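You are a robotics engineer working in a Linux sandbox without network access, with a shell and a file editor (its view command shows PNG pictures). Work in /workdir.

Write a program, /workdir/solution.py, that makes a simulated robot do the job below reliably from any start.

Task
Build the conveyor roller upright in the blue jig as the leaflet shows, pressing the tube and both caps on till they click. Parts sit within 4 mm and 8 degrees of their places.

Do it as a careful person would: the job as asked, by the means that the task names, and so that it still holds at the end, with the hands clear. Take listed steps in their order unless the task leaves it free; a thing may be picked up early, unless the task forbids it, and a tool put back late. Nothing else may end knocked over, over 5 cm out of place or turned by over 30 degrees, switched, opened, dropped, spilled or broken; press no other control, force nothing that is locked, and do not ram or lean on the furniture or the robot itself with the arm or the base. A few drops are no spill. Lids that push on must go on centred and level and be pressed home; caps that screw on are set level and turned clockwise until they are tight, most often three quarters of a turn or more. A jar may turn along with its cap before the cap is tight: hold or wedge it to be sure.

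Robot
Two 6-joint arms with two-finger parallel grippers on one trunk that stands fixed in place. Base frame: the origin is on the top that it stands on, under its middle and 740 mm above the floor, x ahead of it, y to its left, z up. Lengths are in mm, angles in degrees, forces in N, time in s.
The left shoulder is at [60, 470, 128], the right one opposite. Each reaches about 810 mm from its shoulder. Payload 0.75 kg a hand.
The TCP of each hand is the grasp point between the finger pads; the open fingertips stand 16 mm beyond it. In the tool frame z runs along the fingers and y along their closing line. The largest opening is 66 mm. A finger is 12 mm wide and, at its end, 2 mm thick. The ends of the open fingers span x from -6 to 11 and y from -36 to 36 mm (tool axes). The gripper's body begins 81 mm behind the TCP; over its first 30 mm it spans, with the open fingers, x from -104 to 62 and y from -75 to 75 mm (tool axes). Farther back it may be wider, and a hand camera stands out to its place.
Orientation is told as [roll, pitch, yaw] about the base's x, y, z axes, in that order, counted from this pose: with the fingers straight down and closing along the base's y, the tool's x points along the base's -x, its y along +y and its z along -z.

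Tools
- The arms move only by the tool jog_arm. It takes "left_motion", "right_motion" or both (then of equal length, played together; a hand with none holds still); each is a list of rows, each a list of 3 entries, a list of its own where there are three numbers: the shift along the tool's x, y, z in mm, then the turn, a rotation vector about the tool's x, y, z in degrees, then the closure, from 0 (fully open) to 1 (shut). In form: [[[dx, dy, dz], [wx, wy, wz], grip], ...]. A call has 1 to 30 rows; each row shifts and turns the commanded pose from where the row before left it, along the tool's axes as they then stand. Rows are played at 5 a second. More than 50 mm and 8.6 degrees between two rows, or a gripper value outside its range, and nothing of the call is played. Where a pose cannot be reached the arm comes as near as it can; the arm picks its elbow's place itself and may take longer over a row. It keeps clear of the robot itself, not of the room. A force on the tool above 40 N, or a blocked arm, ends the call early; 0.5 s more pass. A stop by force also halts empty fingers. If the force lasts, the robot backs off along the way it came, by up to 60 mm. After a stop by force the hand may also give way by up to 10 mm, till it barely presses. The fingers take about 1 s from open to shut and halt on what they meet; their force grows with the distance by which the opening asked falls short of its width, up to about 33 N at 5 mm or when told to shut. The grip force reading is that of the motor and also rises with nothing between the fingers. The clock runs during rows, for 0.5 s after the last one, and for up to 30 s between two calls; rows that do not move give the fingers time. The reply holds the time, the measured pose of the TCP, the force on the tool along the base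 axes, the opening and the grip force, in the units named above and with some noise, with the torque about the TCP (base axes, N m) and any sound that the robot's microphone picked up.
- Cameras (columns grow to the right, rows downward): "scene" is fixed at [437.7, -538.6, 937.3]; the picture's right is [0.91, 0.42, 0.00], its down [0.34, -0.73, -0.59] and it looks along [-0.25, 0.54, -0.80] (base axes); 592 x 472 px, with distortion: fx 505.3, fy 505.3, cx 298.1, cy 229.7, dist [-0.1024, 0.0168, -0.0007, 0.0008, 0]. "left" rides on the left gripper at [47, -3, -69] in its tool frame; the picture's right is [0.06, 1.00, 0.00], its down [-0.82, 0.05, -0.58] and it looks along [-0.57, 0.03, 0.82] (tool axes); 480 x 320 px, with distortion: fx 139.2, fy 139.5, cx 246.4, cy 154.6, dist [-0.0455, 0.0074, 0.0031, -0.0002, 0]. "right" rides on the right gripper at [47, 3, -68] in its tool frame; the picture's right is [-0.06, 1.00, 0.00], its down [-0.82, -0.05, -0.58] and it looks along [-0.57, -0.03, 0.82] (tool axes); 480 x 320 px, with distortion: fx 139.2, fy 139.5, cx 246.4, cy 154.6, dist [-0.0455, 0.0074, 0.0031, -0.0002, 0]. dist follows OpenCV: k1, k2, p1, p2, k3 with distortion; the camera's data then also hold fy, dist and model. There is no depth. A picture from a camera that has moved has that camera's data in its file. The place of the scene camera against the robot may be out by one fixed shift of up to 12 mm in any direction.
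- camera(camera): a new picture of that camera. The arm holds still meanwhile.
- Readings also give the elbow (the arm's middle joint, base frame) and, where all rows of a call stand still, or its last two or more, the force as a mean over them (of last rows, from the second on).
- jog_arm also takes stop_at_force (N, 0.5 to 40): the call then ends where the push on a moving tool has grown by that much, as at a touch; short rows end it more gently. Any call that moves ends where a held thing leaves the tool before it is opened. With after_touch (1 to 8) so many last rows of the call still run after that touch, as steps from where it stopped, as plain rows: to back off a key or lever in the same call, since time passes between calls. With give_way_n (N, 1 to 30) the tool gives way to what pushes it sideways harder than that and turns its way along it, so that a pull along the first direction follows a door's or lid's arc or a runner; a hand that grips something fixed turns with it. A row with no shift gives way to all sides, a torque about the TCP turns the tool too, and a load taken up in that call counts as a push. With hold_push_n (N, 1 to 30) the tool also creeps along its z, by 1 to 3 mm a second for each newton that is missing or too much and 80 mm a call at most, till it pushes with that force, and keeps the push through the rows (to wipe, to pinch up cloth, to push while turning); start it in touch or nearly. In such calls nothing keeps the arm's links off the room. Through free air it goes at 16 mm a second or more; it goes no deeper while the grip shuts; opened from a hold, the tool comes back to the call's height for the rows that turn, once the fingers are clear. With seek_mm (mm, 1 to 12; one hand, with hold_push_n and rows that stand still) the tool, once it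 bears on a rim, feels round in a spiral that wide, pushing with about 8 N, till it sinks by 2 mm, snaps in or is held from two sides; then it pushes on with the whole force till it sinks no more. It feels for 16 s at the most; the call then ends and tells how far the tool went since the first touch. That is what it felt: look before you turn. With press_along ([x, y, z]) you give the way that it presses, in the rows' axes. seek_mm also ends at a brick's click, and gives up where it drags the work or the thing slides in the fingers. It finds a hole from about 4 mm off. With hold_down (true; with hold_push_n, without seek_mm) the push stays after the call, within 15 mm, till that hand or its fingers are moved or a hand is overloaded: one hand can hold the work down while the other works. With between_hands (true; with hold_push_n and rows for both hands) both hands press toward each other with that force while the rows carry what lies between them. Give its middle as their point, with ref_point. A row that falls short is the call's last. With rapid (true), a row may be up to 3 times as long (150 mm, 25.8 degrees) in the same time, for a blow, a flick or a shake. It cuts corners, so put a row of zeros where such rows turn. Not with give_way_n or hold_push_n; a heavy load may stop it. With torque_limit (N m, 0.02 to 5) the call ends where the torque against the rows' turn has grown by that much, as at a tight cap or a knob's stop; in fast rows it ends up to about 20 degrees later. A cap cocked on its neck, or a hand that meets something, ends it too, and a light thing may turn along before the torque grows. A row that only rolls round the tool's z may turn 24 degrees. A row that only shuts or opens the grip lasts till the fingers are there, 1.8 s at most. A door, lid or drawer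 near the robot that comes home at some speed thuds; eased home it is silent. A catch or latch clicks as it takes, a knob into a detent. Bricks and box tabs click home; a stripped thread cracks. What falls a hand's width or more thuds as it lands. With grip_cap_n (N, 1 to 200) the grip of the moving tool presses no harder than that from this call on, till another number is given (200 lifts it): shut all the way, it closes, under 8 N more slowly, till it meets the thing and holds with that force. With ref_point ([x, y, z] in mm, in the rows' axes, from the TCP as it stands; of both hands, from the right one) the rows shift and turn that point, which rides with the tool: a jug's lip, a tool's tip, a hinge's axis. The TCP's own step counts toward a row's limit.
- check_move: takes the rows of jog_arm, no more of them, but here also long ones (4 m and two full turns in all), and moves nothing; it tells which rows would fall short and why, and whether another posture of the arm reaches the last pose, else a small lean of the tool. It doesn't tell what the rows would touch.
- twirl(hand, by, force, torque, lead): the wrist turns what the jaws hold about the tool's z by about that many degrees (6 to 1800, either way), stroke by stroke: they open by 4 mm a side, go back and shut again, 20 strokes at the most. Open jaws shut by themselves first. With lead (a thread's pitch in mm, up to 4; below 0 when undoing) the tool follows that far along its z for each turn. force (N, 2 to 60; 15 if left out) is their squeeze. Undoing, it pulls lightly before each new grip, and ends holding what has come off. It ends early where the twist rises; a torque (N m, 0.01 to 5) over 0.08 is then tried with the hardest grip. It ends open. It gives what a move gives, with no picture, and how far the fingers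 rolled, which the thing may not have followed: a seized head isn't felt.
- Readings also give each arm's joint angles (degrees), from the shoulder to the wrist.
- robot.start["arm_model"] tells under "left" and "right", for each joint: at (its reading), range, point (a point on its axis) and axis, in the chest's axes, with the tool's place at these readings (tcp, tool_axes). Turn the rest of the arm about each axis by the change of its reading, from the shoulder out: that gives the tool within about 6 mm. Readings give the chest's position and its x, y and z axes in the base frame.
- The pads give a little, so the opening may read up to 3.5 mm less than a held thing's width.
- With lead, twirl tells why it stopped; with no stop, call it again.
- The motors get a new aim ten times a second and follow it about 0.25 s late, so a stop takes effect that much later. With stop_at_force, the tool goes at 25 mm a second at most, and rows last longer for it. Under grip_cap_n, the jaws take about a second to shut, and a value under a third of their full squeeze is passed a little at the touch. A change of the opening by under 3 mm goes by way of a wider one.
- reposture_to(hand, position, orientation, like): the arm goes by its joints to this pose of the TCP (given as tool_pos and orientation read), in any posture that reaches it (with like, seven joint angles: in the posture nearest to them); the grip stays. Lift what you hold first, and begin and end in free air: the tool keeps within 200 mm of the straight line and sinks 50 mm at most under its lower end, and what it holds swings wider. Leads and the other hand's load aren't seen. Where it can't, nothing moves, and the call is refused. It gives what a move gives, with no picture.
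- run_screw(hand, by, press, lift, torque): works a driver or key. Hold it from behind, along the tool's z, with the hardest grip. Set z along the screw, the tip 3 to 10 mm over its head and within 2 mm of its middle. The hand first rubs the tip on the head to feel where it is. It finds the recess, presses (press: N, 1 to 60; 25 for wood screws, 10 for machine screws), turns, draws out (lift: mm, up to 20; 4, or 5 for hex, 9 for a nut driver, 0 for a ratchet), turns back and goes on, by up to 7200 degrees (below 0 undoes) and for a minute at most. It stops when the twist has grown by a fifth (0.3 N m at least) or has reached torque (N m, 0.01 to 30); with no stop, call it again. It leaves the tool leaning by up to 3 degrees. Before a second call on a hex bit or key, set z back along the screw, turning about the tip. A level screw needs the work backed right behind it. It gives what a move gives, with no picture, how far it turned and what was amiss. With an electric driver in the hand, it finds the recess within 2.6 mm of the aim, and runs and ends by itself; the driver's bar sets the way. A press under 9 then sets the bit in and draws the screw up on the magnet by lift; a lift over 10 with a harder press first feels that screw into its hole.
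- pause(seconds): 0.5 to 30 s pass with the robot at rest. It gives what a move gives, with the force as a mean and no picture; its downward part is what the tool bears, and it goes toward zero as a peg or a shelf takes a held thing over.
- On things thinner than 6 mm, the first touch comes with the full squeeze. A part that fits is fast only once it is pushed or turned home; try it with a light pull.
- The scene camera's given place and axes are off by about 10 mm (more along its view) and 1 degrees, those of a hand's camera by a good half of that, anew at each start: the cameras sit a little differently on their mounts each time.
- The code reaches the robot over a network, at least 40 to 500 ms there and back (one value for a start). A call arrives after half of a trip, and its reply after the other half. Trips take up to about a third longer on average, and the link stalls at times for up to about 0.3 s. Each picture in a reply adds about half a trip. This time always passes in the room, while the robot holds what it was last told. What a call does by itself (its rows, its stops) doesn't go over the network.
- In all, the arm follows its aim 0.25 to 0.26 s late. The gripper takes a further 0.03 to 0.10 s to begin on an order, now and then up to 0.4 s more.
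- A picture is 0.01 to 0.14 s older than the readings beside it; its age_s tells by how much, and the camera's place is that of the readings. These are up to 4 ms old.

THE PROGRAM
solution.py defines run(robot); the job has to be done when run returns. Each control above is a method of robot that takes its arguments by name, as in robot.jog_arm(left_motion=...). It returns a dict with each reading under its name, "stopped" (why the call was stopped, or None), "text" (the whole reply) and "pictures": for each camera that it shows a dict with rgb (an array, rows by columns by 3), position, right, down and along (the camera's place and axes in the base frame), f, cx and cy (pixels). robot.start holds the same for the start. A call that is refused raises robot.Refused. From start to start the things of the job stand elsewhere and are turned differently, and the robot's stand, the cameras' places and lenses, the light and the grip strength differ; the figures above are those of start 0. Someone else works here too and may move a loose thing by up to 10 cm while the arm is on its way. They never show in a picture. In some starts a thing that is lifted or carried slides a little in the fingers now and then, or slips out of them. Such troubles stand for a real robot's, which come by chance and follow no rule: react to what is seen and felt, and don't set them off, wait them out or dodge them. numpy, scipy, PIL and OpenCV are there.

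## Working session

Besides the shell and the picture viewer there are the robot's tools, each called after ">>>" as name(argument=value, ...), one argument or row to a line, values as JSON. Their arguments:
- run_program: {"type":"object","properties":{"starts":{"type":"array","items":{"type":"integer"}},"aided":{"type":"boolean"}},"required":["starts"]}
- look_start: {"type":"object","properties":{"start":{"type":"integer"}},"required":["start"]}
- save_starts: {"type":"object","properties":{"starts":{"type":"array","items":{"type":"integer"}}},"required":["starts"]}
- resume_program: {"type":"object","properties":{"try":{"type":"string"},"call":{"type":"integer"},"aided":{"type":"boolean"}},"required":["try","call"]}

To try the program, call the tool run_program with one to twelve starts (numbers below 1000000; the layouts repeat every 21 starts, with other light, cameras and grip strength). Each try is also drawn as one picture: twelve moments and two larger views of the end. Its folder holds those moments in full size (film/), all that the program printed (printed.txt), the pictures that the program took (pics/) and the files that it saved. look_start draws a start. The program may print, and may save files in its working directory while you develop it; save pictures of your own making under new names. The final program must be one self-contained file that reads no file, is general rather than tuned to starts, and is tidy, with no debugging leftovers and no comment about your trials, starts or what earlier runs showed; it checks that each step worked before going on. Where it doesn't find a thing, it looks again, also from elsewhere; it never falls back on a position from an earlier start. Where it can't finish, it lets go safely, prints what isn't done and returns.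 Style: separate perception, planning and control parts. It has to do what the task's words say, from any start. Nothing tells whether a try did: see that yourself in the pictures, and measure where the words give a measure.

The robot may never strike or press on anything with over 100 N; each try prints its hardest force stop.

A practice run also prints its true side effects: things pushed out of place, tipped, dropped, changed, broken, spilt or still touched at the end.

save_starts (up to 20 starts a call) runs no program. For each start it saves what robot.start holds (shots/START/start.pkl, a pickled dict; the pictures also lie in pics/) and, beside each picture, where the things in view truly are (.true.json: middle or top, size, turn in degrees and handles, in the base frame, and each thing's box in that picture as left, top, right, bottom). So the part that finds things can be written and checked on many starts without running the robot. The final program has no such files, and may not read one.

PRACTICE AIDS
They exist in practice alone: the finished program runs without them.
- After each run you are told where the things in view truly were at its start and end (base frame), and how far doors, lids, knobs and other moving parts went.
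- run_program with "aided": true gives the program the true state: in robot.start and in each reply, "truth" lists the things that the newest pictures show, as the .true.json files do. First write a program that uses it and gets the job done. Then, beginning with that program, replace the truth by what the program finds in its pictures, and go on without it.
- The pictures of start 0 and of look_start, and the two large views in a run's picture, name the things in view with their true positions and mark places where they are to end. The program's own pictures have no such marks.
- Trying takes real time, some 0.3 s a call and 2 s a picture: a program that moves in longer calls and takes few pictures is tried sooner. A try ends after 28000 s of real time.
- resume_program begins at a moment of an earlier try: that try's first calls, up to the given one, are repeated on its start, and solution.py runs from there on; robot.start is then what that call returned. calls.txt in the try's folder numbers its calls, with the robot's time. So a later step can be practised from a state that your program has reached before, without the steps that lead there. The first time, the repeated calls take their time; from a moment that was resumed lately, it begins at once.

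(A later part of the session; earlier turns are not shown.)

```bash
cd /workdir/dev; n=$(grep -n '== fetch yellow' ../runs/036_start74/debug.txt | head -1 | cut -d: -f1); sed -n "$n,+75p" ../runs/036_start74/debug.txt | cut -c1-260
```

```text
== fetch yellow cap left real 347 truth ([45.0, 299.0, 14.0], 0)
  plan ('left', 8.8, array([ 40.2, 294.8,  35.6, -60. , -10. ,   0. ]), True) pose [ 38.  298.7   0. ] [0. 0. 1.]
   grip 66.0 -> 66.1 0.0
      follow t248.3 c200 p [109.4  43.4 249.3] err [-1.3  0.4  2.3] [-0.2  0.7 -0. ] F [ 0.3 -8.1  3.7] w 66.1
      follow t253.1 c201 p [ 37.6 295.5 133.5] err [-2.6  0.7  3.5] [-1.   0.6 -0.1] F [-0.5 -6.2  0. ] w 66.1
      follow t253.9 c202 p [ 40.3 295.8 111.3] err [0.1 1.  0.7] [0.5 0.4 0. ] F [-1.5 -1.8  3. ] w 66.1
  pic34 target True d [ 1.2 -0.9  0.9] yaw -0.0 dskew [-0.7 -0.1 -0.1] own [] sup [75] [222] skew [-1.8  1.7  1.6] base [ 33.7 294.1   0.9]
 - grasp None
      grasp t256.0 c204 p [ 35.6 288.8  52.7] err [-0.3 -1.3 -1. ] [ 0.2 -0.2  0.3] F [ 0.1 -0.2  3. ] w 66.1
  pic35 target True d [ 1.1 -1.2 -0. ] yaw -0.0 dskew [-0.  -0.4 -0.1] own [] sup [81] [221] skew [-1.8  1.4  1.5] base [ 34.8 292.9   0.9]
      lower t257.1 c206 p [ 36.8 289.3  43.4] err [-0.3  0.3 -1.2] [ 0.1 -0.   0.3] F [-1.1 -0.9  4.3] w 66.1
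      lower t257.9 c207 p [ 37.3 288.9  37. ] err [ 0.2 -0.1  0.5] [-0.1 -0.   0.3] F [-0.2 -0.9  4.2] w 66.1
  pic36 target True d [ 0.5  0.1 -0.2] yaw -0.0 dskew [ 0.  -0.1 -0. ] own [] sup [83] [222] skew [-1.8  1.3  1.5] base [ 35.3 293.    0.7]
      relax t259.0 c209 p [ 37.7 289.1  36.3] err [ 0.4  0.2 -0.7] [-0.   0.2 -0.1] F [-0.6  0.2 -2.5] w 66.1
   grip 0 -> 33.9 33.1
      lift t261.2 c211 p [ 38.4 288.3  45.8] err [ 0.7 -0.6  1.3] [-0.1 -0.3 -0.1] F [ 0.5 -1.1 -5.9] w 33.9 foot [ 36.2 292.2  10.2]
      lift t262.6 c212 p [ 38.5 289.5  80.3] err [ 0.8  0.6 -1.2] [-0.2  0.2 -0.3] F [-1.1 -0.7 -5.8] w 33.9 foot [ 36.1 293.3  44.7]
  pic37 load True (array([-0.3, -0. , -0.4,  0.3,  0.1,  0.1]), 85, 200) [90] H [-1.9 -0.1 35.5] slant -9.9 truth ([46.0, 299.0, 58.0], 0)
== deliver yellow cap left real 366 truth ([46.0, 299.0, 58.0], 0)
      follow t264.4 c214 p [ 38.8 287.8 128.6] err [ 0.3 -1.7 -1.4] [-0.2  0.3  0.1] F [ 1.  -1.  -4.8] w 33.9 foot [ 36.1 291.1  93.3]
      follow t269.3 c215 p [154.   48.3 267.8] err [ 1.8 -1.7 -3.3] [ 0.2  0.1 -0.4] F [-2.7  9.8 -6.4] w 33.9 foot [149.9  47.4 232.5]
   !!SLIP at [162.5, 4.1, 261.3] [344.1, -471.6, 342.0]
   !! jog_arm call 216 t 270.9 stopped stopped in row 4 (left hand): the held thing left the tool; the commanded pose is now the measured one heard thud
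   !! reposture_to call 217 t 271.8 stopped None heard thud, thud
PRINT Trying again: the yellow cap left the fingers.
      relax t274.2 c219 p [162.1   4.7 257.9] err [-0.4  0.1  0.3] [ 0.1  0.1 -0.1] F [-2.1  9.1 -5.4] w 0.0
   grip 66.0 -> 66.1 0.1
      rise t276.8 c221 p [162.5   4.2 257.6] err [0.  0.4 0.1] [ 0.1  0.  -0. ] F [-2.7  7.6 -5. ] w 66.1
== search yellow cap left real 380 truth ([429.0, -1634.0, -726.0], 0)
      follow t278.4 c223 p [154.1  47.3 252.9] err [ 1.7 -2.7 -4.7] [0.4 0.2 0. ] F [  3.6 -10.2   4.4] w 66.1
      follow t285.0 c224 p [345.8 468.5 331.3] err [-4.2 -1.5  1.3] [-0.2 -0.2 -0.1] F [6.6 0.1 3.8] w 66.1
      follow t286.0 c226 p [349.8 471.7 329.6] err [-0.2  1.7 -0.4] [-0.1 -0.   0.3] F [-5.7 -0.9 -4.7] w 66.1
      follow t289.8 c228 p [283.3 282.9 329.5] err [ 1.1 -0.7 -0.5] [-0.1  0.   0.2] F [ 2.6 -1.4  1.9] w 66.1
      follow t293.5 c230 p [112.6 184.3 327.9] err [ 2.2 -0.1 -2.1] [0.4 0.1 0.2] F [ 1.5 -7.7  5.1] w 66.1
      follow t295.3 c232 p [109.8 280.3 334.9] err [-2.   3.5  4.9] [-1.1 -0.3 -0.2] F [ 0.8 -4.4  4.1] w 66.1
      follow t301.8 c234 p [350.7 468.9 328.2] err [ 0.7 -1.1 -1.8] [ 0.2  0.3 -0.1] F [-5.7 -0.3 -4.6] w 66.1
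      follow t303.5 c235 p [ 350.5 -471.2  326.1] err [ 0.5 -1.2 -3.9] [-0.2  0.6 -0.4] F [ 0.6 -0.2  2.9] w 66.1
      follow t307.3 c237 p [ 282.4 -283.2  327.8] err [ 0.2  0.4 -2.2] [-0.3  0.6 -0.4] F [-0.6 -1.1 -4. ] w 66.1
      follow t311.0 c239 p [ 110.3 -181.7  328. ] err [-0.1  2.7 -2. ] [-0.2  0.4 -0.2] F [ 0.7 -0.8 -2.8] w 66.1
      follow t312.8 c241 p [ 110.  -280.7  334.5] err [-1.8 -3.9  4.5] [ 1.4 -0.4 -0.1] F [1.2 5.2 4.4] w 66.1
      follow t319.4 c243 p [ 349.6 -471.5  329.9] err [-0.4 -1.5 -0.1] [-0.4  0.1  0.2] F [-4.9  0.8 -5.1] w 66.1
      follow t326.4 c244 p [262.3 122.9 328.5] err [ 2.3 -0.7 -1.5] [0.1 0.4 0.3] F [-5.3  8.4 -6.4] w 66.1
      follow t330.2 c246 p [406.3 270.4 328.4] err [-0.1  0.4 -1.6] [ 0.5  0.2 -0.3] F [ 0.9 -0.3  0. ] w 66.1
      follow t333.9 c248 p [460.6 469.4 329.1] err [ 0.6 -0.6 -0.9] [ 0.  -0.   0.2] F [ 8.  -0.2  6.6] w 66.1
      follow t337.7 c250 p [264.7 587.5 333. ] err [-3.1 -2.5  3. ] [ 0.5 -0.7 -0.2] F [4.8 3.1 4. ] w 66.1
      follow t340.5 c252 p [349.  470.9 331.2] err [-1.   0.9  1.2] [-0.2 -0.   0.4] F [-5.5  0.1 -5.1] w 66.1
      follow t347.5 c253 p [ 260.  -123.1  327. ] err [-0.   0.5 -3. ] [-0.4  0.5 -0.2] F [-4.2 -8.1 -7.9] w 66.1
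      follow t351.3 c255 p [ 408.  -269.4  327.5] err [ 1.6  0.6 -2.5] [-0.1  0.   0.2] F [8.7 3.9 6.1] w 66.1
      follow t355.1 c257 p [ 460.4 -471.8  330.9] err [ 0.4 -1.8  0.9] [-0.4 -0.1  0. ] F [9.7 0.1 6.8] w 66.1
      follow t358.8 c259 p [ 265.4 -587.9  333.4] err [-2.4  2.1  3.4] [-0.4 -0.5 -0.2] F [ 4.7 -2.3  4.2] w 66.1
      follow t361.6 c261 p [ 348.2 -468.7  328.6] err [-1.8  1.3 -1.4] [ 0.2  0.3 -0.1] F [-6.2 -0.6 -5.6] w 66.1
== examine yellow cap left real 447 truth ([429.0, -1634.0, -726.0], 0)
   grip 66.0 -> 66.1 0.1
      follow t373.0 c264 p [ 41.4 898.4 126.8] err [ 0.2  0.9 -3.2] [-0.2  0.1 -0.1] F [ 0.4 -7.6 -1.5] w 66.1
      follow t373.9 c265 p [ 40.9 897.1 120.2] err [-0.3 -0.4  0.2] [-0.2 -0.2  0.2] F [0.  2.8 2.9] w 66.1
   grip 66.0 -> 66.1 0.1
      follow t376.4 c268 p [ 38.9 849.1 120.3] err [-2.3  1.6  0.3] [-0.2  0.   0.1] F [-0.6  7.6  0.3] w 66.1
      hyp pic57 merit 32 share 0.55 [ 37.5 896.8  29.3] [ 0.9 -0.3 -0. ]
== fetch yellow cap left real 474 truth ([429.0, -1634.0, -726.0], 0)
  plan ('left', 45.4, array([ 35.6, 898.3,  34. , 160. ,   0. ,   0. ]), False) pose [ 25.4 902.   25. ] [ 0.9 -0.3 -0. ]
   grip 66.0 -> 66.1 0.0
      follow t404.8 c271 p [ 38.3 848.9 132.4] err [0.1 1.8 2.4] [0.3 0.  0. ] F [-0.5  0.2 -4.1] w 66.1
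      follow t409.6 c272 p [ 36.1 897.2 127.4] err [ 0.5 -1.1 -2.6] [-0.4  0.2 -0. ] F [ 0.  -8.1 -0.7] w 66.1
      follow t410.5 c273 p [ 34.4 896.4 108.9] err [-1.2 -1.9 -0.1] [-0.1  0.1 -0. ] F [0.6 1.3 3.1] w 66.1
  pic58 target False d [24.9  5.  -1.1] yaw 3.0 dskew [-0.4  2.1  0.1] own [] sup [31] [256] skew [-1.2  1.9  1.7] base [ 25.4 902.   25. ]
  pic58 target False d [ 6.8  2.  -3.1] yaw 6.6 dskew [0.2 4.1 0.1] own [] sup [37] [254] skew [-1.2  1.9  1.7] base [ 25.4 902.   25. ]
PRINT Trying again: the yellow cap isn't where it was.
      relax t412.2 c275 p [ 34.7 896.9 107.9] err [ 0.3  0.5 -1. ] [ 0.1 -0.3 -0. ] F [-0.2 -1.  -1.7] w 66.1
   grip 66.0 -> 66.1 0.1
      rise t415.2 c277 p [ 35.2 900.2 237.5] err [ 0.5  3.3 -5.5] [-0.2 -0.2  0.1] F [-0.5 -6.7 -5.1] w 66.1
== search yellow cap left real 505 truth ([429.0, -1634.0, -726.0], 0)
      follow t416.4 c279 p [ 36.  900.8 237.9] err [0.7 1.5 0.4] [ 0.1  0.1 -0. ] F [-1.4  9.9  3.7] w 66.1
      follow t426.1 c281 p [347.3 468.6 332.2] err [-2.7 -1.4  2.2] [-0.2 -0.3  0.1] F [ 0.3  0.3 -4.6] w 66.1
      follow t427.0 c283 p [351.8 471.  329.4] err [ 1.8  1.  -0.6] [ 0.1 -0.3 -0.3] F [-5.5 -0.2 -5.4] w 66.1
      follow t430.8 c285 p [284.8 283.6 329.7] err [ 2.6  0.  -0.3] [-0.2 -0.2  0.4] F [ 6.  -3.9  5.8] w 66.1
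      follow t434.6 c287 p [111.2 184.7 327.5] err [ 0.8  0.3 -2.5] [0.2 0.1 0.1] F [ 1.  -6.9  4.2] w 66.1
```

```bash
cd /workdir/dev; n=$(grep -n '== fetch red' ../runs/036_start65/debug.txt | head -1 | cut -d: -f1); sed -n "$n,+150p" ../runs/036_start65/debug.txt | cut -c1-240
```

```text
== fetch red cap left real 417 truth ([137.0, 185.0, 10.0], 0)
  plan ('left', 6.3, array([ 132.8,  186.9,   23.1, -165. ,  -10. ,    0. ]), True) pose [137.1 188.1   0. ] [0. 0. 1.]
   grip 42.4 -> 42.1 0.0
      follow t273.7 c241 p [222.2 230.6 253. ] err [-0.2  0.9  3. ] [-0.1 -0.1 -0. ] F [ 3.3 -5.2  2.8] w 42.1
      follow t278.5 c242 p [132.5 190.  250.8] err [0.3 0.9 0.8] [-0.4 -0.   0.3] F [ 0.5 -6.7  4.2] w 42.1
      follow t280.5 c243 p [132.3 185.   97.4] err [-0.5 -1.9 -0.7] [0.4 0.3 0. ] F [-0.2 -0.8  3.9] w 42.1
  pic42 target True d [ 1.7  1.7 -0.1] yaw -0.0 dskew [0.1 0.5 0. ] own [] sup [82] [45] skew [-0.4  0.1  2.9] base [139.2 186.7  -0.1]
 - grasp None
      grasp t282.4 c245 p [135.3 186.   45.8] err [0.4 0.4 0.8] [ 0.3 -0.   0.1] F [ 0.2 -2.3  2.6] w 42.1
  pic43 target False d [-0.3  0.8  0.1] yaw 0.0 dskew [ 0.3 -0.   0. ] own [] sup [4] [45] skew [-0.4  0.1  2.9] base [139.2 186.7  -0.1]
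  pic43 target False d [-0.1  1.5  0.2] yaw -0.0 dskew [0.1 0.1 0. ] own [] sup [11] [45] skew [-0.4  0.1  2.9] base [139.2 186.7  -0.1]
PRINT Trying again: the camera doesn't show what was expected.
      relax t283.4 c247 p [135.5 186.   45.2] err [ 0.2  0.  -0.6] [-0.1 -0.  -0. ] F [-0.9  1.5 -1.7] w 42.1
   grip 66.0 -> 66.0 0.0
      rise t287.4 c249 p [136.6 186.4 242.8] err [ 1.1  0.5 -0.2] [-0.3 -0.1 -0.4] F [-0.5  2.8 -4. ] w 66.0
== fetch red cap left real 432 truth ([130.0, 240.0, 10.0], 0)
  plan ('left', 9.8, array([ 135.3,  184.5,   23.1, -150. ,  -10. ,    0. ]), True) pose [139.2 186.7   0. ] [0. 0. 1.]
   grip 42.4 -> 42.1 0.0
      follow t291.6 c251 p [137.3 184.7 128.4] err [ 2.   0.2 -1.6] [-0.1 -0.2 -0.5] F [ 0.  -0.5  3.2] w 42.1
      follow t292.6 c252 p [135.6 183.5  99. ] err [ 0.3 -1.   0.9] [ 0.2 -0.   0.2] F [ 0.4 -0.9  4.1] w 42.1
  pic44 target True d [21.9  6.1  0. ] yaw -0.0 dskew [ 0.3 -0.7  0. ] own [] sup [46] [39] skew [-0.2 -0.9  2.9] base [161.1 192.8   0. ]
  pic44 target True d [21.5  6.3  0. ] yaw -0.0 dskew [ 0.5 -0.8  0. ] own [] sup [48] [39] skew [-0.2 -0.9  2.9] base [161.1 192.8   0. ]
 - grasp None
      grasp t294.5 c254 p [156.8 190.5  45.3] err [-0.4 -0.   0.2] [-0.4  0.  -0.1] F [-0.3 -1.8  3.8] w 42.1
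  pic45 target False d [ 1.5 -0.3 -1.3] yaw 0.0 dskew [-0.4  0.4  0. ] own [] sup [26] [45] skew [-0.2 -0.9  2.9] base [161.1 192.8   0. ]
  pic45 target False d [ 8.8  4.2 -0.4] yaw -0.0 dskew [ 0.7  0.5 -0. ] own [] sup [45] [44] skew [-0.2 -0.9  2.9] base [161.1 192.8   0. ]
PRINT Trying again: the camera doesn't show what was expected.
      relax t295.5 c256 p [156.9 190.6  44.8] err [ 0.1  0.1 -0.5] [0.  0.1 0.1] F [-0.9  2.1 -1.5] w 42.1
   grip 66.0 -> 66.0 0.0
      rise t299.3 c258 p [156.4 189.2 240.7] err [-0.3 -1.  -2.3] [-0.1  0.1 -0. ] F [ 0.2  1.5 -4.4] w 66.0
== fetch red cap left real 443 truth ([130.0, 240.0, 10.0], 0)
  plan ('left', 26.0, array([159.2, 192.3,  24.9,  15. ,  30. ,   0. ]), True) pose [161.1 192.8   0. ] [0. 0. 1.]
   grip 42.4 -> 42.1 0.0
      follow t321.7 c261 p [157.8 191.2 190.2] err [-1.4 -1.1  0.2] [-0.1 -0.  -0.2] F [ 1.   6.6 -3.8] w 42.1
      follow t323.7 c262 p [159.1 193.7  99.6] err [-0.1  1.4 -0.3] [-0.   0.1  0. ] F [-0.7 -0.5  4. ] w 42.1
  pic46 target True d [2.2 3.6 1.7] yaw -0.0 dskew [-0.3  0.2  0.1] own [] sup [49] [51] skew [-0.7 -0.2  3. ] base [163.3 196.4   1.7]
  pic46 target True d [1.5 4.5 1.6] yaw 0.0 dskew [-1.1  0.6  0.1] own [] sup [50] [51] skew [-0.7 -0.2  3. ] base [163.3 196.4   1.7]
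 - grasp None
      grasp t325.6 c264 p [162.2 195.   49.7] err [ 0.7 -0.9  1.2] [-0.1 -0.   0.1] F [-0.4 -1.3  3.5] w 42.1
  pic47 target False d [-0.4  1.3 -0.3] yaw -0.0 dskew [-0.5  0.1  0.1] own [] sup [35] [53] skew [-0.7 -0.2  3. ] base [163.3 196.4   1.7]
  pic47 target False d [-5.1  0.3 -2.6] yaw -0.0 dskew [-0.  -0.2  0. ] own [] sup [43] [53] skew [-0.7 -0.2  3. ] base [163.3 196.4   1.7]
PRINT Trying again: the camera doesn't show what was expected.
      relax t326.7 c266 p [162.1 195.7  48.6] err [-0.1  0.7 -1.1] [ 0.1  0.  -0.1] F [ 0.8  2.4 -2.2] w 42.1
   grip 66.0 -> 66.0 0.0
      rise t330.7 c268 p [162.8 195.6 244.1] err [0.8 0.  1.1] [-0.4 -0.   0. ] F [-0.2  0.9 -4.4] w 66.0
== fetch red cap left real 475 truth ([130.0, 240.0, 10.0], 0)
  plan ('left', 33.0, array([161.5, 195.9,  24.9,  15. ,  30. ,   0. ]), True) pose [163.3 196.4   0. ] [0. 0. 1.]
   grip 42.4 -> 42.1 0.0
      follow t345.4 c270 p [161.1 195.4 129.7] err [-0.4 -0.5 -0.3] [-0.2  0.1  0.2] F [ 0.1 -1.3  3.8] w 42.1
      follow t346.4 c271 p [160.6 196.1  99.8] err [-0.9  0.2 -0.1] [-0.2  0.1  0.1] F [-0.8 -1.7  4.2] w 42.1
  pic48 target True d [ 2.1  0.6 -0.9] yaw 0.0 dskew [ 0.   0.3 -0. ] own [] sup [43] [51] skew [-0.5  0.   2.9] base [165.4 197.   -0.9]
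  pic48 target True d [ 1.2  1.2 -1.2] yaw 0.0 dskew [-0.7  0.9  0.1] own [] sup [47] [51] skew [-0.5  0.   2.9] base [165.4 197.   -0.9]
 - grasp None
      grasp t348.5 c273 p [163.8 196.4  44.5] err [ 0.2 -0.1 -1.4] [ 0.1  0.2 -0. ] F [-0.9 -1.7  3.3] w 42.1
  pic49 target False d [1.  2.5 0.7] yaw 0.0 dskew [-0.9 -0.6  0.2] own [] sup [32] [55] skew [-0.5  0.   2.9] base [165.4 197.   -0.9]
  pic49 target False d [ 2.5 -2.2  2.7] yaw 0.0 dskew [ 0.4 -0.5 -0.1] own [] sup [41] [55] skew [-0.5  0.   2.9] base [165.4 197.   -0.9]
PRINT Trying again: the camera doesn't show what was expected.
      relax t349.6 c275 p [164.3 196.6  44. ] err [ 0.5  0.2 -0.5] [-0.  -0.2 -0.1] F [ 0.  -0.2 -1.7] w 42.1
   grip 66.0 -> 66.0 0.0
      rise t353.4 c277 p [164.5 198.1 245.3] err [0.2 1.7 2.3] [-0.2 -0.2  0. ] F [ 0.5  0.4 -4.4] w 66.0
== fetch red cap left real 502 truth ([130.0, 240.0, 10.0], 0)
  plan None pose [165.4 197.    0. ] [0. 0. 1.]
  plan ('left', 32.4, array([160.2, 197. ,  23. , 180. , -15. ,   0. ]), True) pose [165.4 197.    0. ] [0. 0. 1.]
   grip 42.4 -> 42.1 0.0
      follow t378.4 c279 p [162.3 200.6 251.6] err [-0.9  1.6  1.2] [-0.4 -0.   0. ] F [ 0.7 -6.2  2.3] w 42.1
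      follow t388.2 c281 p [160.6 198.1 190.8] err [0.7 0.4 0.8] [ 0.1 -0.3 -0.1] F [ 1.3 -5.   1.7] w 42.1
      follow t390.2 c282 p [161.  198.3  95.1] err [ 0.8  1.3 -2.9] [ 0.4 -0.1  0.1] F [-0.2 -1.3  3. ] w 42.1
  pic50 target True d [5.8 0.8 0.3] yaw -0.0 dskew [-0.1 -0.2 -0. ] own [] sup [45] [42] skew [-0.5 -0.4  2.9] base [171.2 197.8   0.3]
  pic50 target True d [5.6 0.5 0.7] yaw -0.0 dskew [-0.1 -0.5 -0. ] own [] sup [45] [42] skew [-0.5 -0.4  2.9] base [171.2 197.8   0.3]
 - grasp None
      grasp t392.1 c284 p [165.8 196.6  44.3] err [-0.2 -1.2 -1. ] [-0.1  0.2  0.3] F [-1.4 -1.6  3.4] w 42.1
  pic51 target True d [-3.7  0.5  0. ] yaw 0.0 dskew [ 0.3 -1.7  0.1] own [] sup [44] [45] skew [-0.2 -2.1  3. ] base [167.5 198.3   0.3]
  pic51 target True d [-3.7  0.6  0.6] yaw 0.0 dskew [-0.1 -0.1  0. ] own [] sup [44] [45] skew [-0.2 -2.1  3. ] base [167.5 198.3   0.3]
      settle t393.1 c286 p [161.9 197.8  44.7] err [-0.3 -0.5 -0.6] [-0.   0.1  0. ] F [ 1.4 -7.1 -2. ] w 42.1
      lower t393.9 c287 p [163.1 197.9  36.8] err [ 0.9 -0.4 -0.8] [-0.1 -0.3  0.2] F [ 0.2 -1.   4.7] w 42.1
      lower t394.7 c288 p [162.9 197.3  30.5] err [ 0.7 -1.   0.1] [-0.1 -0.3  0.2] F [ 0.5 -2.3  3.7] w 42.1
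      lower t395.5 c289 p [162.1 197.7  25.4] err [-0.1 -0.6  2.1] [ 0.  -0.1  0. ] F [-2.7 -0.7 11.6] w 42.1
  pic52 target True d [ 0.1 -0.  -0.9] yaw 0.0 dskew [-0.1  0.2  0. ] own [] sup [45] [44] skew [-0.2 -1.8  3.1] base [167.6 198.3  -0.5]
  pic52 target True d [0.9 1.4 2.3] yaw -0.0 dskew [0.4 0.3 0. ] own [] sup [50] [44] skew [-0.2 -1.8  3.1] base [167.6 198.3  -0.5]
      settle t396.6 c291 p [162.1 197.6  25.4] err [-0.2 -0.7  2.9] [-0.1 -0.3 -0.1] F [-3.2 -0.4 18.9] w 42.4
      relax t397.4 c292 p [162.1 197.6  25.4] err [0. 0. 0.] [0. 0. 0.] F [-2.4  2.7  4. ] w 42.4
   !! jog_arm call 293 t 398.4 stopped stopped in row 1 (left hand): the force on the tool passed its limit at 40 N (the readings are from after the stop); the commanded pose is now the measured one heard None
   grip 0 -> 29.9 0.1
PRINT Trying again: the arm stopped: stopped in row 1 (left hand): the force on the tool passed its limit at 40 N (the readings are from after the stop); the commanded pose is now the measured one.
      relax t400.0 c295 p [162.  201.8  29.3] err [0.6 2.8 1.3] [ 0.4 -0.1  0. ] F [-2.   1.9  3.5] w 0.0
   grip 66.0 -> 65.8 0.1
      rise t405.0 c297 p [163.4 204.3 246.3] err [1.4 3.  3.3] [-0.1  0.2  0.2] F [ 0.7 -0.3 -4.4] w 65.8
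== fetch red cap left real 557 truth ([130.0, 240.0, 10.0], 0)
  plan None pose [171.2 197.8   0. ] [0. 0. 1.]
  plan None pose [171.2 197.8   0. ] [0. 0. 1.]
PRINT Trying again: the red cap can't be reached.
      relax t426.8 c298 p [164.9 204.9 250.2] err [1.5 0.6 3.9] [-0.5  0.2 -0. ] F [ 0.6 -4.1  3.6] w 65.8
   grip 66.0 -> 65.8 0.1
      rise t428.6 c300 p [165.8 205.8 250.1] err [0.7 0.7 0.1] [ 0.2  0.  -0. ] F [-0.6 -1.4 -0.9] w 65.8
== search red cap left real 590 truth ([130.0, 240.0, 10.0], 0)
== examine red cap left real 590 truth ([130.0, 240.0, 10.0], 0)
   grip 66.0 -> 65.8 0.1
      follow t434.9 c303 p [124.5 244.  192.5] err [-0.5  2.1  2.5] [-0.5  0.2 -0.5] F [ 2.1 -5.5  3.2] w 65.8
      follow t436.3 c304 p [124.6 240.9 118.2] err [-0.4 -1.  -1.8] [ 0.5 -0.   0.1] F [-0.7 -0.4  3.3] w 65.8
   grip 66.0 -> 65.8 0.0
      follow t438.7 c307 p [112.9 289.9 120.7] err [ 0.8 -0.3  0.7] [ 0.1 -0.1  0.1] F [ 1.4 -4.6  1.2] w 65.8
      hyp pic55 merit 25 share 0.96 [131.7 243.1   9.7] [-0.  0.  1.]
      hyp pic55 merit 29 share 0.98 [132.1 243.2   8.3] [-0.  0.  1.]
      hyp pic55 merit 17 share 0.64 [131.3 240.5   8.9] [1.  0.1 0. ]
      hyp pic55 merit 6 share 0.57 [133.2 239.1   8.5] [ 0.9  0.5 -0. ]
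      hyp pic55 merit 8 share 0.56 [131.7 241.8   8.5] [-0.5  0.9 -0. ]
      hyp pic55 merit 11 share 0.61 [131.7 241.8   8.3] [-0.5  0.9 -0. ]
      hyp pic55 merit 8 share 0.55 [132.1 240.    8.3] [-0.9  0.5 -0. ]
      hyp pic55 merit 5 share 0.51 [132.6 239.3   7.5] [-1. -0. -0.]
      hyp pic55 merit 5 share 0.55 [133.3 239.1   8.8] [-0.9 -0.5  0. ]
      hyp pic55 merit 16 share 0.62 [134.5 239.4   8.5] [-0.9 -0.5  0. ]
      hyp pic55 merit 9 share 0.53 [132.3 241.5   6.6] [-0. -1.  0.]
      hyp pic55 merit 8 share 0.51 [132.1 241.8   7.6] [ 0. -1.  0.]
      hyp pic55 merit 19 share 0.65 [131.8 241.6   7.7] [ 0.5 -0.9  0. ]
      hyp pic55 merit 14 share 0.58 [131.8 241.4   7.8] [ 0.5 -0.9  0. ]
      hyp pic55 merit 18 share 0.67 [131.6 243.2   9.3] [ 0. -0. -1.]
      hyp pic55 merit 20 share 0.68 [132.  243.3   8. ] [ 0. -0. -1.]
== fetch red cap left real 599 truth ([130.0, 240.0, 10.0], 0)
  plan ('left', 4.9, array([132.1, 243.5,  24.8, -90. ,  20. ,   0. ]), True) pose [132.1 243.2   0. ] [-0.  0.  1.]
   grip 42.4 -> 41.9 0.0
      follow t443.0 c310 p [112.  292.4 130.1] err [-0.1  0.6  0.1] [-0.2  0.   0. ] F [-0.5  0.8 -4.7] w 41.9
      follow t444.8 c311 p [131.6 245.2 128.7] err [-0.5  1.7 -1.3] [ 0.2  0.1 -0.2] F [-0.3 -0.5  4.8] w 41.9
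      follow t445.8 c312 p [132.3 243.5  99.5] err [ 0.2  0.  -0.3] [ 0.3  0.1 -0.3] F [-0.3 -0.7  3.7] w 41.9
  pic56 target True d [ 0.   3.4 -1.1] yaw -0.0 dskew [ 0.2  1.  -0. ] own [] sup [97] [49] skew [-0.2  0.7  2.9] base [131.2 244.3  -1.1]
 - grasp None
      grasp t447.7 c314 p [131.1 245.4  45.3] err [-0.1  0.8 -0.4] [ 0.3 -0.2 -0.2] F [ 0.2 -0.8  3.6] w 41.9
  pic57 target True d [-0.1 -0.9  0.8] yaw 0.0 dskew [ 0.1 -0.1 -0. ] own [] sup [75] [53] skew [-0.2  0.7  2.9] base [131.  243.4  -0.3]
      lower t448.7 c316 p [130.2 244.1  38. ] err [-0.8  0.5 -0.4] [-0.1 -0.   0.1] F [ 1.1 -0.1  4. ] w 41.9
      lower t449.5 c317 p [130.9 244.   31.9] err [-0.1  0.4  0.5] [-0.1 -0.  -0.1] F [-0.7 -0.7  4.4] w 41.9
      lower t450.3 c318 p [131.1 243.7  24.4] err [ 0.1  0.1 -0.1] [-0.1  0.1  0.1] F [-0.4 -1.2  3.9] w 41.9
  pic58 target True d [0.  0.  0.1] yaw 0.0 dskew [ 0.1  0.1 -0. ] own [] sup [69] [53] skew [-0.1  0.8  2.8] base [131.1 243.4  -0.2]
      relax t451.2 c320 p [131.1 243.9  23.9] err [ 0.   0.2 -0.5] [ 0.1  0.  -0. ] F [-0.8  1.3 -3.8] w 41.9
   grip 0 -> 20.0 31.8
      lift t453.4 c322 p [132.3 242.   33.9] err [ 0.8 -1.3  1.6] [-0.4 -0.3  0. ] F [-1.6  0.1 -6.1] w 20.0 foot [132.4 241.3   9.8]
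      lift t454.8 c323 p [131.9 244.   69.9] err [0.4 0.7 0.6] [-0.2 -0.2 -0. ] F [ 0.4 -0.1 -5.6] w 20.0 foot [132.  243.4  45.8]
  pic59 load True (array([-0.3, -0. ,  1. ,  0. , -1.6, -0. ]), 72, 37) [11] H [ 7.   0.  23.9] slant 18.2 truth ([132.0, 240.0, 56.0], 0)
== deliver red cap left real 615 truth ([132.0, 240.0, 56.0], 0)
      follow t458.5 c325 p [132.5 244.5 298. ] err [ 0.6  0.5 -2. ] [-0.   0.1  0.1] F [-0.1  3.9 -5.9] w 20.0 foot [132.6 242.8 273.1]
      follow t461.3 c326 p [221.2 227.7 300.4] err [ 0.2 -1.1  0.4] [ 0.1 -0.   0.1] F [-3.2  3.4 -5.7] w 20.0 foot [221.6 227.  275.5]
      follow t462.7 c327 p [248.4 187.5 260. ] err [ 0.6 -1.2  0.4] [0.1 0.3 0.1] F [-1.5  0.3  1.1] w 20.0 foot [248.7 186.8 235.1]
  pic60 load True (array([-0.4,  0.1,  0.7, -0.1, -0.9,  0. ]), 83, 36) [15] H [ 6.3  0.1 24.7] slant 17.3 truth ([249.0, 184.0, 246.0], 2)
  pic60 target True d [-0.9  1.5  1.4] yaw -0.7 dskew [-0.2  0.1  0. ] own [ 0.2 -0.1 -0.  -0.5 -0.1 -0.   0.   0.1 -0.   0.1  0.   0. ] sup [85 68 84 84 88] [ 27  57  38  25 185] skew [-0.6 -0.1  3. ] base [237.8 205.9   1.1]
 - peep ([249.0, 184.0, 246.0], 2)
      peep t464.3 c329 p [248.1 188.4 253.5] err [ 0.7 -0.5 -0.2] [-0.1 -0.2 -0.2] F [-0.1 -1.1  1.8] w 20.0 foot [248.9 187.2 228. ]
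  pic61 load True (array([-0.3, -0. ,  0.4, -0.1, -0.4,  0. ]), 82, 35) [15] H [ 6.   0.1 25.2] slant 16.9 truth ([247.0, 185.0, 239.0], 3)
  pic61 target True d [ 0.1  0.1 -0.1] yaw 0.0 dskew [0. 0. 0.] own [ 0.   0.  -0.  -0.1 -0.  -0.   0.   0.  -0.   0.  -0.   0. ] sup [78 71 76 85 88] [ 32  56  39  21 180] skew [-0.6 -0.   3. ] base [237.9 206.    1. ]
 - enter ([247.0, 185.0, 239.0], 3)
      enter t466.0 c331 p [236.  207.4 253.7] err [-1.1  0.4  1.8] [-0.  -0.1  0.1] F [ 3.7 -5.   3.1] w 20.0 foot [236.8 206.  227.9]
  pic62 load True (array([-0.2, -0. ,  0.3, -0.3, -0.2,  0.1]), 80, 35) [14] H [ 5.7  0.2 25.5] slant 16.7 truth ([235.0, 205.0, 240.0], 4)
  pic62 target True d [-0.3  0.4 -0.1] yaw 0.2 dskew [-0.   0.2 -0.1] own [ 0.1  0.   0.   0.  -0.  -0.   0.1 -0.  -0.   0.1  0.   0. ] sup [82 61 65 96 84] [ 67  49  49  25 172] skew [-0.7  0.2  2.9] base [237.6 206.5   0.9]
      lower t467.2 c333 p [237.1 207.4 250.8] err [ 0.4 -0.1  0.5] [-0.  -0.1  0.3] F [ 0.4 -0.6  3.6] w 20.0 foot [238.  205.7 224.7]
```

```bash
cd /workdir/dev; cat src/40_plan.py
```

```text
# ---------------------------------------------------------------------------------------------
# Planning: what stands where, how to grip, and which way to go
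# ---------------------------------------------------------------------------------------------

GRIPPER = np.array([(x, y, -97, 16) for x in (-88, -54, -20, 14, 46) for y in (-59, -30, 0, 30, 59)
                    if abs(y) < 40 or -30 < x < 30]
                   + [(46, 0, -78, 22), (-80, 0, -125, 34), (0, 0, -125, 45), (0, 0, -165, 40)], float)
FINGER = vec([4, 2, 11, 6], [2, 4, -1, 9], [1, 8, -16, 12], [0, 14, -33, 16], [-2, 20, -53, 21], [-2, 20, -72, 23])
YAWS = np.arange(-165.0, 181, 15)
SLANTS = np.arange(-180.0, 180, 5)
ROLLS = (0, -15, 15, -28, 28)      # for gripping a thick part that has rolled against something
MOUNTABLE = (SLANTS >= -40) & (SLANTS <= 60)
HANGING = 170.0      # where a fallen spindle is gripped, so that it swings upright as it is lifted
DETOUR = 6.0         # the cost of putting a part down and gripping it again
DRAG = 90.0          # how far a part is slid that lies where it can't be gripped
APPROACH = 24.0      # how far above its first gate a part is brought up


def slant_of(axis, R):
    """The lean that a hand with axes R would need, for a part gripped with that axis to stand upright."""
    return np.degrees(np.arctan2(-R[..., 0] @ axis, -R[..., 2] @ axis))


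def tip_depth(lean):
    """How far the fingertips reach below the pads."""
    lean = np.radians(np.minimum(abs(lean), 60))
    return 7 * np.cos(lean) + 5 * np.sin(lean)


def gripping(part, pose, yaw, lean, roll=0, along=None):
    """The stance(s) in which the part is gripped when it has that pose, so far `along` its axis.

    Unless told, a part that stands is gripped for mounting, and one that has fallen is gripped for turning it over.
    """
    angles = np.stack(np.broadcast_arrays(yaw, lean, roll), -1)
    depth = tip_depth(angles[..., 1])
    if along is None:
        along = part.tips + depth if pose.stands else HANGING if part.shape is SPINDLE else part.shape.height / 2
    pads = pose.p + (along + 0 * depth)[..., None] * pose.axis
    pads[..., 2] = np.maximum(pads[..., 2], part.shape.bottom(pose) + depth + 1.5)
    return np.concatenate([pads - hand_axes(yaw, lean, roll) @ PADS, angles], -1)


def raised(stance, by):
    way = way_out(stance[..., 3], stance[..., 5])
    return stance + np.multiply.outer(by, np.concatenate([way, 0 * way], -1))


def wide_for(part):
    """The opening with which the fingers go past the part."""
    return min(2 * part.shape.radius + 22, MAX_OPENING)


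def hover_rise(part, pose):
    """How far above the grip the hand takes its first look."""
    return 75.0 + max(part.shape.height - part.tips - 16, 0) * pose.stands


def clear_rise(part, pose):
    """How far above the grip the fingertips are just clear of the part."""
    shape = part.shape
    return 9.0 + (shape.height - part.tips if pose.stands else shape.middle(pose)[2] - shape.bottom(pose) + 8)


def yaw_for(pose, yaw):
    """The yaw nearest to the given one at which the fingers close across a part with that pose."""
    return yaw + wrap(2 * (azimuth(pose.axis) - yaw)) / 2 if pose.lies else yaw


def peep_shift(part, yaw, lean):
    """The level shift of the hand that lets its camera see past a held part to what lies under it."""
    if part.shape is SPINDLE:      # its shiny foot only shows well against the jig's plate
        far = np.interp(lean, (-20, 0, 30), (34, 28, 17))
    else:
        far = part.shape.radius + np.interp(lean, (-50, 0, 15, 30), (54, 14, 14, -10))
    return swivel(yaw, 0)[..., 0] * np.asarray(far)[..., None]


def lowest_foot(part, slant):
    """How low the hand can take the part's foot: to its seat, or till the spindle nears the palm."""
    return np.maximum(part.seat, SPINDLE_TOP - 80 - part.tips - tip_depth(slant))


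def repetition(stances, tried):
    """The cost of being like stances that didn't work before."""
    gaps = (stances - earlier for earlier in tried)
    return sum(4 * np.exp(-(np.linalg.norm(gap[..., :2], axis=-1) / 50) ** 2 - (wrap(gap[..., 3]) / 30) ** 2
                          - ((gap[..., 4:] / 15) ** 2).sum(-1)) for gap in gaps)


class Planner:
    """Judges stances and ways for one arm.

    `skew` is how its hand truly stands against its readings; `other_arm` lists bodies;
    `slack` scales what is kept in reserve from the joints' limits and from things.
    """

    def __init__(self, side, kin, skew, other_arm, cell, slack=1.0):
        self.side, self.kin, self.skew, self.cell, self.slack = side, kin, skew, cell, slack
        self.other_arm = other_arm

    def assess(self, stances, opening, bodies, straddled=(), load=None):
        """Joint angles and least clearance at the stances.

        The fingers may be close to the `straddled` bodies. `load` holds points of a held part, in the tool frame.
        """
        tool, bodies = pose_of(stances), bodies + MAST + self.other_arm
        q = self.kin.joints(tool @ self.skew.inverse())
        elbow, wrist, _ = self.kin.links(q)
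        forearm = wrist[..., None, :] + np.linspace(0, 1, 7)[:, None] * (elbow - wrist)[..., None, :]
        spheres = np.vstack([GRIPPER] + [(FINGER + vec(0, opening / 2, 0, 0)) * vec(1, side, 1, 1) for side in (-1, 1)]
                            + ([] if load is None else [np.c_[load, 0 * load[:, 0]]]))
        centres = tool.p[..., None, :] + spheres[:, :3] @ np.swapaxes(tool.R, -1, -2)
        gripper = centres[..., :len(GRIPPER), :]
        gaps = [gap_to(centres, bodies + ARM_BASES) - spheres[:, 3],
                3 * (gap_to(gripper, straddled) - GRIPPER[:, 3]) + 4, gripper[..., 2] - GRIPPER[:, 3],
                gap_to(forearm, bodies + list(straddled)) - 32]
        return q, np.concatenate(gaps, -1).min(-1)

    def strain(self, q, gap):
        """The cost of being near the joints' limits and near things."""
        margin = self.kin.margin(q)
        return (np.maximum(14 - margin, 0) / 4) ** 2 + (np.maximum(35 - gap, 0) / 7) ** 2

    def cost(self, stances, opening, bodies, straddled=()):
        """The cost of going through the stances (first index), infinite where that can't be done."""
        q, gap = self.assess(stances, opening, bodies, straddled)
        _, _, _, yaw, lean, roll = np.moveaxis(self.kin.polar(stances[0]), -1, 0)
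        ease = (yaw / 70) ** 2 + (lean / np.where(lean > 0, 17, 10)) ** 2 + (yaw * lean / 1200) ** 2 + (roll / 10) ** 2
        possible = ((self.kin.margin(q) > 4 * self.slack) & (gap > 6 * self.slack)).all(0) & (np.ptp(q, axis=0).max(-1) < 100)
        return np.where(possible, self.strain(q, gap).max(0) + ease, np.inf)

    def holds(self, part, pose, slants=SLANTS, along=None, tried=(), rolls=0):
        """For each slant, the best stance for taking the part up or putting it down in that pose, and its cost."""
        yaws = azimuth(pose.axis) + vec(0, 180) if pose.lies else YAWS
        yaws, rolls = (a.ravel() for a in np.meshgrid(yaws, rolls))
        leans = wrap(slants[:, None] - slant_of(UP if part.shape is SPINDLE else pose.axis, hand_axes(yaws, 0, rolls)))
        stances, costs = gripping(part, pose, yaws, leans, rolls, along), np.full(leans.shape, np.inf)
        usable = (leans > -52) & (leans < 62)
        if usable.any():
            rises = vec(0, 0.3, 1, 2.6 if part.shape is SPINDLE and pose.lies else 0.6) * hover_rise(part, pose)
            costs[usable] = self.cost(raised(stances[usable], rises), wide_for(part),
                                      self.cell.surroundings(part) + self.cell.stack(), [(part.shape, pose)])
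        costs += repetition(stances, tried)
        return stances[np.arange(len(slants)), costs.argmin(1)], costs.min(1)

    def viewpoints(self, part, place, tried=()):
        """Two stances for a close look at a part near that place, from above and from further back, and their cost."""
        yaw, lean = (a.ravel() for a in np.meshgrid(YAWS, np.arange(-10.0, 31, 10)))
        height = 75 + np.clip(part.shape.height, 45, 100)
        stances = np.array([np.c_[place + height * UP - (back + 2 * lean[:, None]) * swivel(yaw, 0)[..., 0], yaw, lean, 0 * yaw]
                            for back in (0, 50)])
        costs = self.cost(stances, MAX_OPENING, self.cell.surroundings(part) + self.cell.stack()) + repetition(stances[0], tried)
        return stances[:, costs.argmin()], costs.min()

    def drags(self, part, on_bench, tried=()):
        """Two stances between which a lying part is slid into the open, and their cost.

        The fingers shut along its axis: on its two ends if it is short, else behind it, to push it lengthwise.
        """
        shape, pose, bodies = part.shape, self.cell.loose[part], self.cell.surroundings(part) + self.cell.stack()
        lengthwise, short = azimuth(pose.axis), shape.height < MAX_OPENING - 12
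        heading, across, lean, aside = (a.ravel() for a in np.meshgrid(
            lengthwise + np.arange(0, 360, 30 if short else 180), (-90, 90), (-25, 0, 25), np.arange(-2, 3) * shape.radius / 3))
        way = swivel(heading, 0)[..., 0]
        reaches = np.linspace(0, DRAG, 4) if short else np.linspace(-MAX_OPENING, DRAG - 30, 6) - shape.height / 2
        stances = np.repeat(gripping(part, pose, lengthwise + across, lean)[None], len(reaches), 0)
        stances[..., :3] += np.multiply.outer(reaches, way) + aside[:, None] * np.cross(UP, pose.axis)
        goals = shape.middle(pose) * vec(1, 1, 0) + DRAG * way
        cramped = np.maximum(100 - gap_to(goals + 10 * UP, bodies + MAST + ARM_BASES), 0) / 10
        costs = self.cost(stances, MAX_OPENING, bodies) + repetition(stances[0], tried) + cramped ** 2
        costs += abs(aside) * (0.5 if short else 2) + 30 * ~on_bench(goals)
        return stances[[0, -1], costs.argmin()], costs.min()

    def mounts(self, part, slants, tried=()):
        """For each slant, the best yaw for putting the part on the stack, and its cost."""
        slants = np.asarray(slants, float)[:, None]
        above = gripping(part, self.cell.jig.shifted((part.entry + APPROACH) * UP), YAWS, slants)
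        peeping, lowest, leaving = above.copy(), above.copy(), above.copy()
        peeping[..., :3] += peep_shift(part, YAWS, slants)
        lowest[..., 2] += lowest_foot(part, slants) - part.entry - APPROACH
        leaving[..., 2] = OVER_STACK
        costs = self.cost(np.stack([above, peeping, (above + lowest) / 2, lowest, leaving]), wide_for(part),
                          self.cell.surroundings(part), self.cell.stack()) + repetition(above, tried)
        return YAWS[costs.argmin(1)], np.where(abs(slants[:, 0]) < 80, costs.min(1), np.inf)

    def headroom(self, stance, opening, load=None):
        """How far the hand can go straight up from the stance."""
        rises = np.arange(0.0, 300, 5)
        bodies = [body for body in self.cell.surroundings() if body[0] is LEAFLET]
        q, gap = self.assess(raised(stance, rises), opening, bodies, load=load)
        margin = self.kin.margin(q)
        return rises[np.cumprod((margin > min(2, margin[0] - 1)) & (gap > min(10, gap[0] - 2))).sum() - 1]

    def route(self, start, goal, opening, bodies, load=None):
        """Legs (arrays of stances) from one stance to another that keep clear of things, or None."""
        ends = self.kin.polar(np.array([start, goal]))
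        ways = []
        for height in (0, 130, 190, 250, 300, 340):
            for radius in (900, 500, 430, 360, 290):
                vias = np.c_[ends[:, 0].clip(max=radius), ends[:, 1], ends[:, 2].clip(min=height)]
                ways += [[ends[0], *np.c_[vias, angles], ends[1]] for angles in (ends[:, 3:], [(0, 10, 0)] * 2)]
        ways = np.unique(ways, axis=0)
        counts = (8, 22, 8)
        paths = self.kin.stance(np.concatenate(
            [np.linspace(ways[:, k], ways[:, k + 1], count, axis=1) for k, count in enumerate(counts)], 1))
        q, gap = self.assess(paths, opening, bodies, load=load)
        steps = np.diff(paths, axis=1)
        level = np.linalg.norm(steps[..., :2], axis=-1)
        length = np.hypot(level, steps[..., 2]) + 1.5 * abs(steps[..., 3:]).sum(-1)
        # Loose parts may have been moved since they were seen, so level travel is better done above them all.
        ceiling = max([0] + [shape.height for shape, _ in bodies if shape in (PULLEY, TUBE, BEARING_CAP)]) + 25
        under = 16 if load is None else max(load[:, 2].max(), 16)
        low = ramp(paths[:, 1:, 2] - under, ceiling, ceiling - 50)
        cost = (length * (1 + 1.5 * self.strain(q, gap)[:, 1:]) + 2 * level * low).sum(1)
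        margin = self.kin.margin(q)
        safe = ((gap.min(1) > np.minimum(12, gap[:, [0, -1]].min(1) - 2))
                & (margin.min(1) > np.minimum(1, margin[:, [0, -1]].min(1) - 1))
                & (abs(np.diff(q, axis=1)).max((1, 2)) < 50))
        if not safe.any():
            return None
        best = paths[np.where(safe, cost, np.inf).argmin()]
        return [leg for leg in np.split(best, np.cumsum(counts)[:-1]) if abs(leg[-1] - leg[0]).max() > 0.5]


# A move takes a part, gripped as if it had `pose`, either `direct` to the stack or to a rest on the bench.
Move = namedtuple("Move", "cost side pose stance direct")
# A rest is a pose on the bench, with the costs of holding the part there (by side and slant) and of going on from there.
Rest = namedtuple("Rest", "pose holds onward")


def free_places(cell, part, near, on_bench):
    """Some roomy places on the bench, well apart, for setting the part down."""
    places = level_grid(200, 360, 20) + vec(220, 0, 0)
    room = np.minimum(*(gap_to(places + z * UP, cell.surroundings(part) + cell.stack() + ARM_BASES + MAST) for z in (5, 100)))
    merit = np.minimum(room, 90) - 0.1 * np.linalg.norm(places - cell.jig.p, axis=1) - 0.1 * np.linalg.norm(places - near, axis=1)
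    merit[(room < max(part.shape.radius, part.shape.height / 2) + 22) | ~on_bench(places)] = -np.inf
    while np.isfinite(merit.max()):
        place = places[merit.argmax()]
        merit[np.linalg.norm(places - place, axis=1) < 70] = -np.inf
        yield place


def mount_costs(planners, part):
    """By side and slant, the cost of putting the part on the stack."""
    costs = np.full((len(planners), len(SLANTS)), np.inf)
    costs[:, MOUNTABLE] = [planner.mounts(part, SLANTS[MOUNTABLE])[1] for planner in planners]
    return costs


def rest_costs(rests):
    """By side and slant, the cost of going on by way of the best of the rests."""
    return np.min([rest.holds + rest.onward for rest in rests], 0) if rests else np.inf


def rests_for(planners, part, near, on_bench):
    """The rests for a part: standing, from where it goes to the stack, and lying, from where it is stood up."""
    def holds(pose, along=None):
        return np.array([planner.holds(part, pose, along=along)[1] for planner in planners])

    def rests(attitudes, onward):
        for pose in (attitude.shifted(place) for place in places for attitude in attitudes):
            yield Rest(pose, holds(pose, part.shape.height / 2), DETOUR + min((holds(pose) + onward).min(), 500))

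    places = list(islice(free_places(planners[0].cell, part, near, on_bench), 7))
    upright = list(rests(standing(), mount_costs(planners, part)))
    return upright + list(rests(lying(part.shape, range(0, 360, 30), part.shape.tilts[:1]), rest_costs(upright)))


def next_move(planners, part, on_bench, tried=()):
    """The next move for a loose part: straight to the stack if that goes well, else by way of the bench."""
    def moves(onward, direct):
        for held in (pose, part.shape.flipped(pose)) if part.reversible and pose.lies else (pose,):
            stances, costs = zip(*(planner.holds(part, held, tried=tried, rolls=rolls) for planner in planners))
            costs = np.array(costs) + onward
            side, slant = np.unravel_index(costs.argmin(), costs.shape)
            yield Move(costs[side, slant], planners[side].side, held, stances[side][slant], direct)

    pose = planners[0].cell.loose[part]
    rolls = ROLLS if pose.lies and part.shape.radius > 20 else 0
    options = list(moves(mount_costs(planners, part) if pose.stands or part.shape is SPINDLE else np.inf, True))
    if options[0].cost > 10 and part.shape is not SPINDLE:
        options += moves(rest_costs(rests_for(planners, part, pose.p, on_bench)), False)
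    best = min(options, key=lambda move: move.cost)
    return best if np.isfinite(best.cost) else None
```

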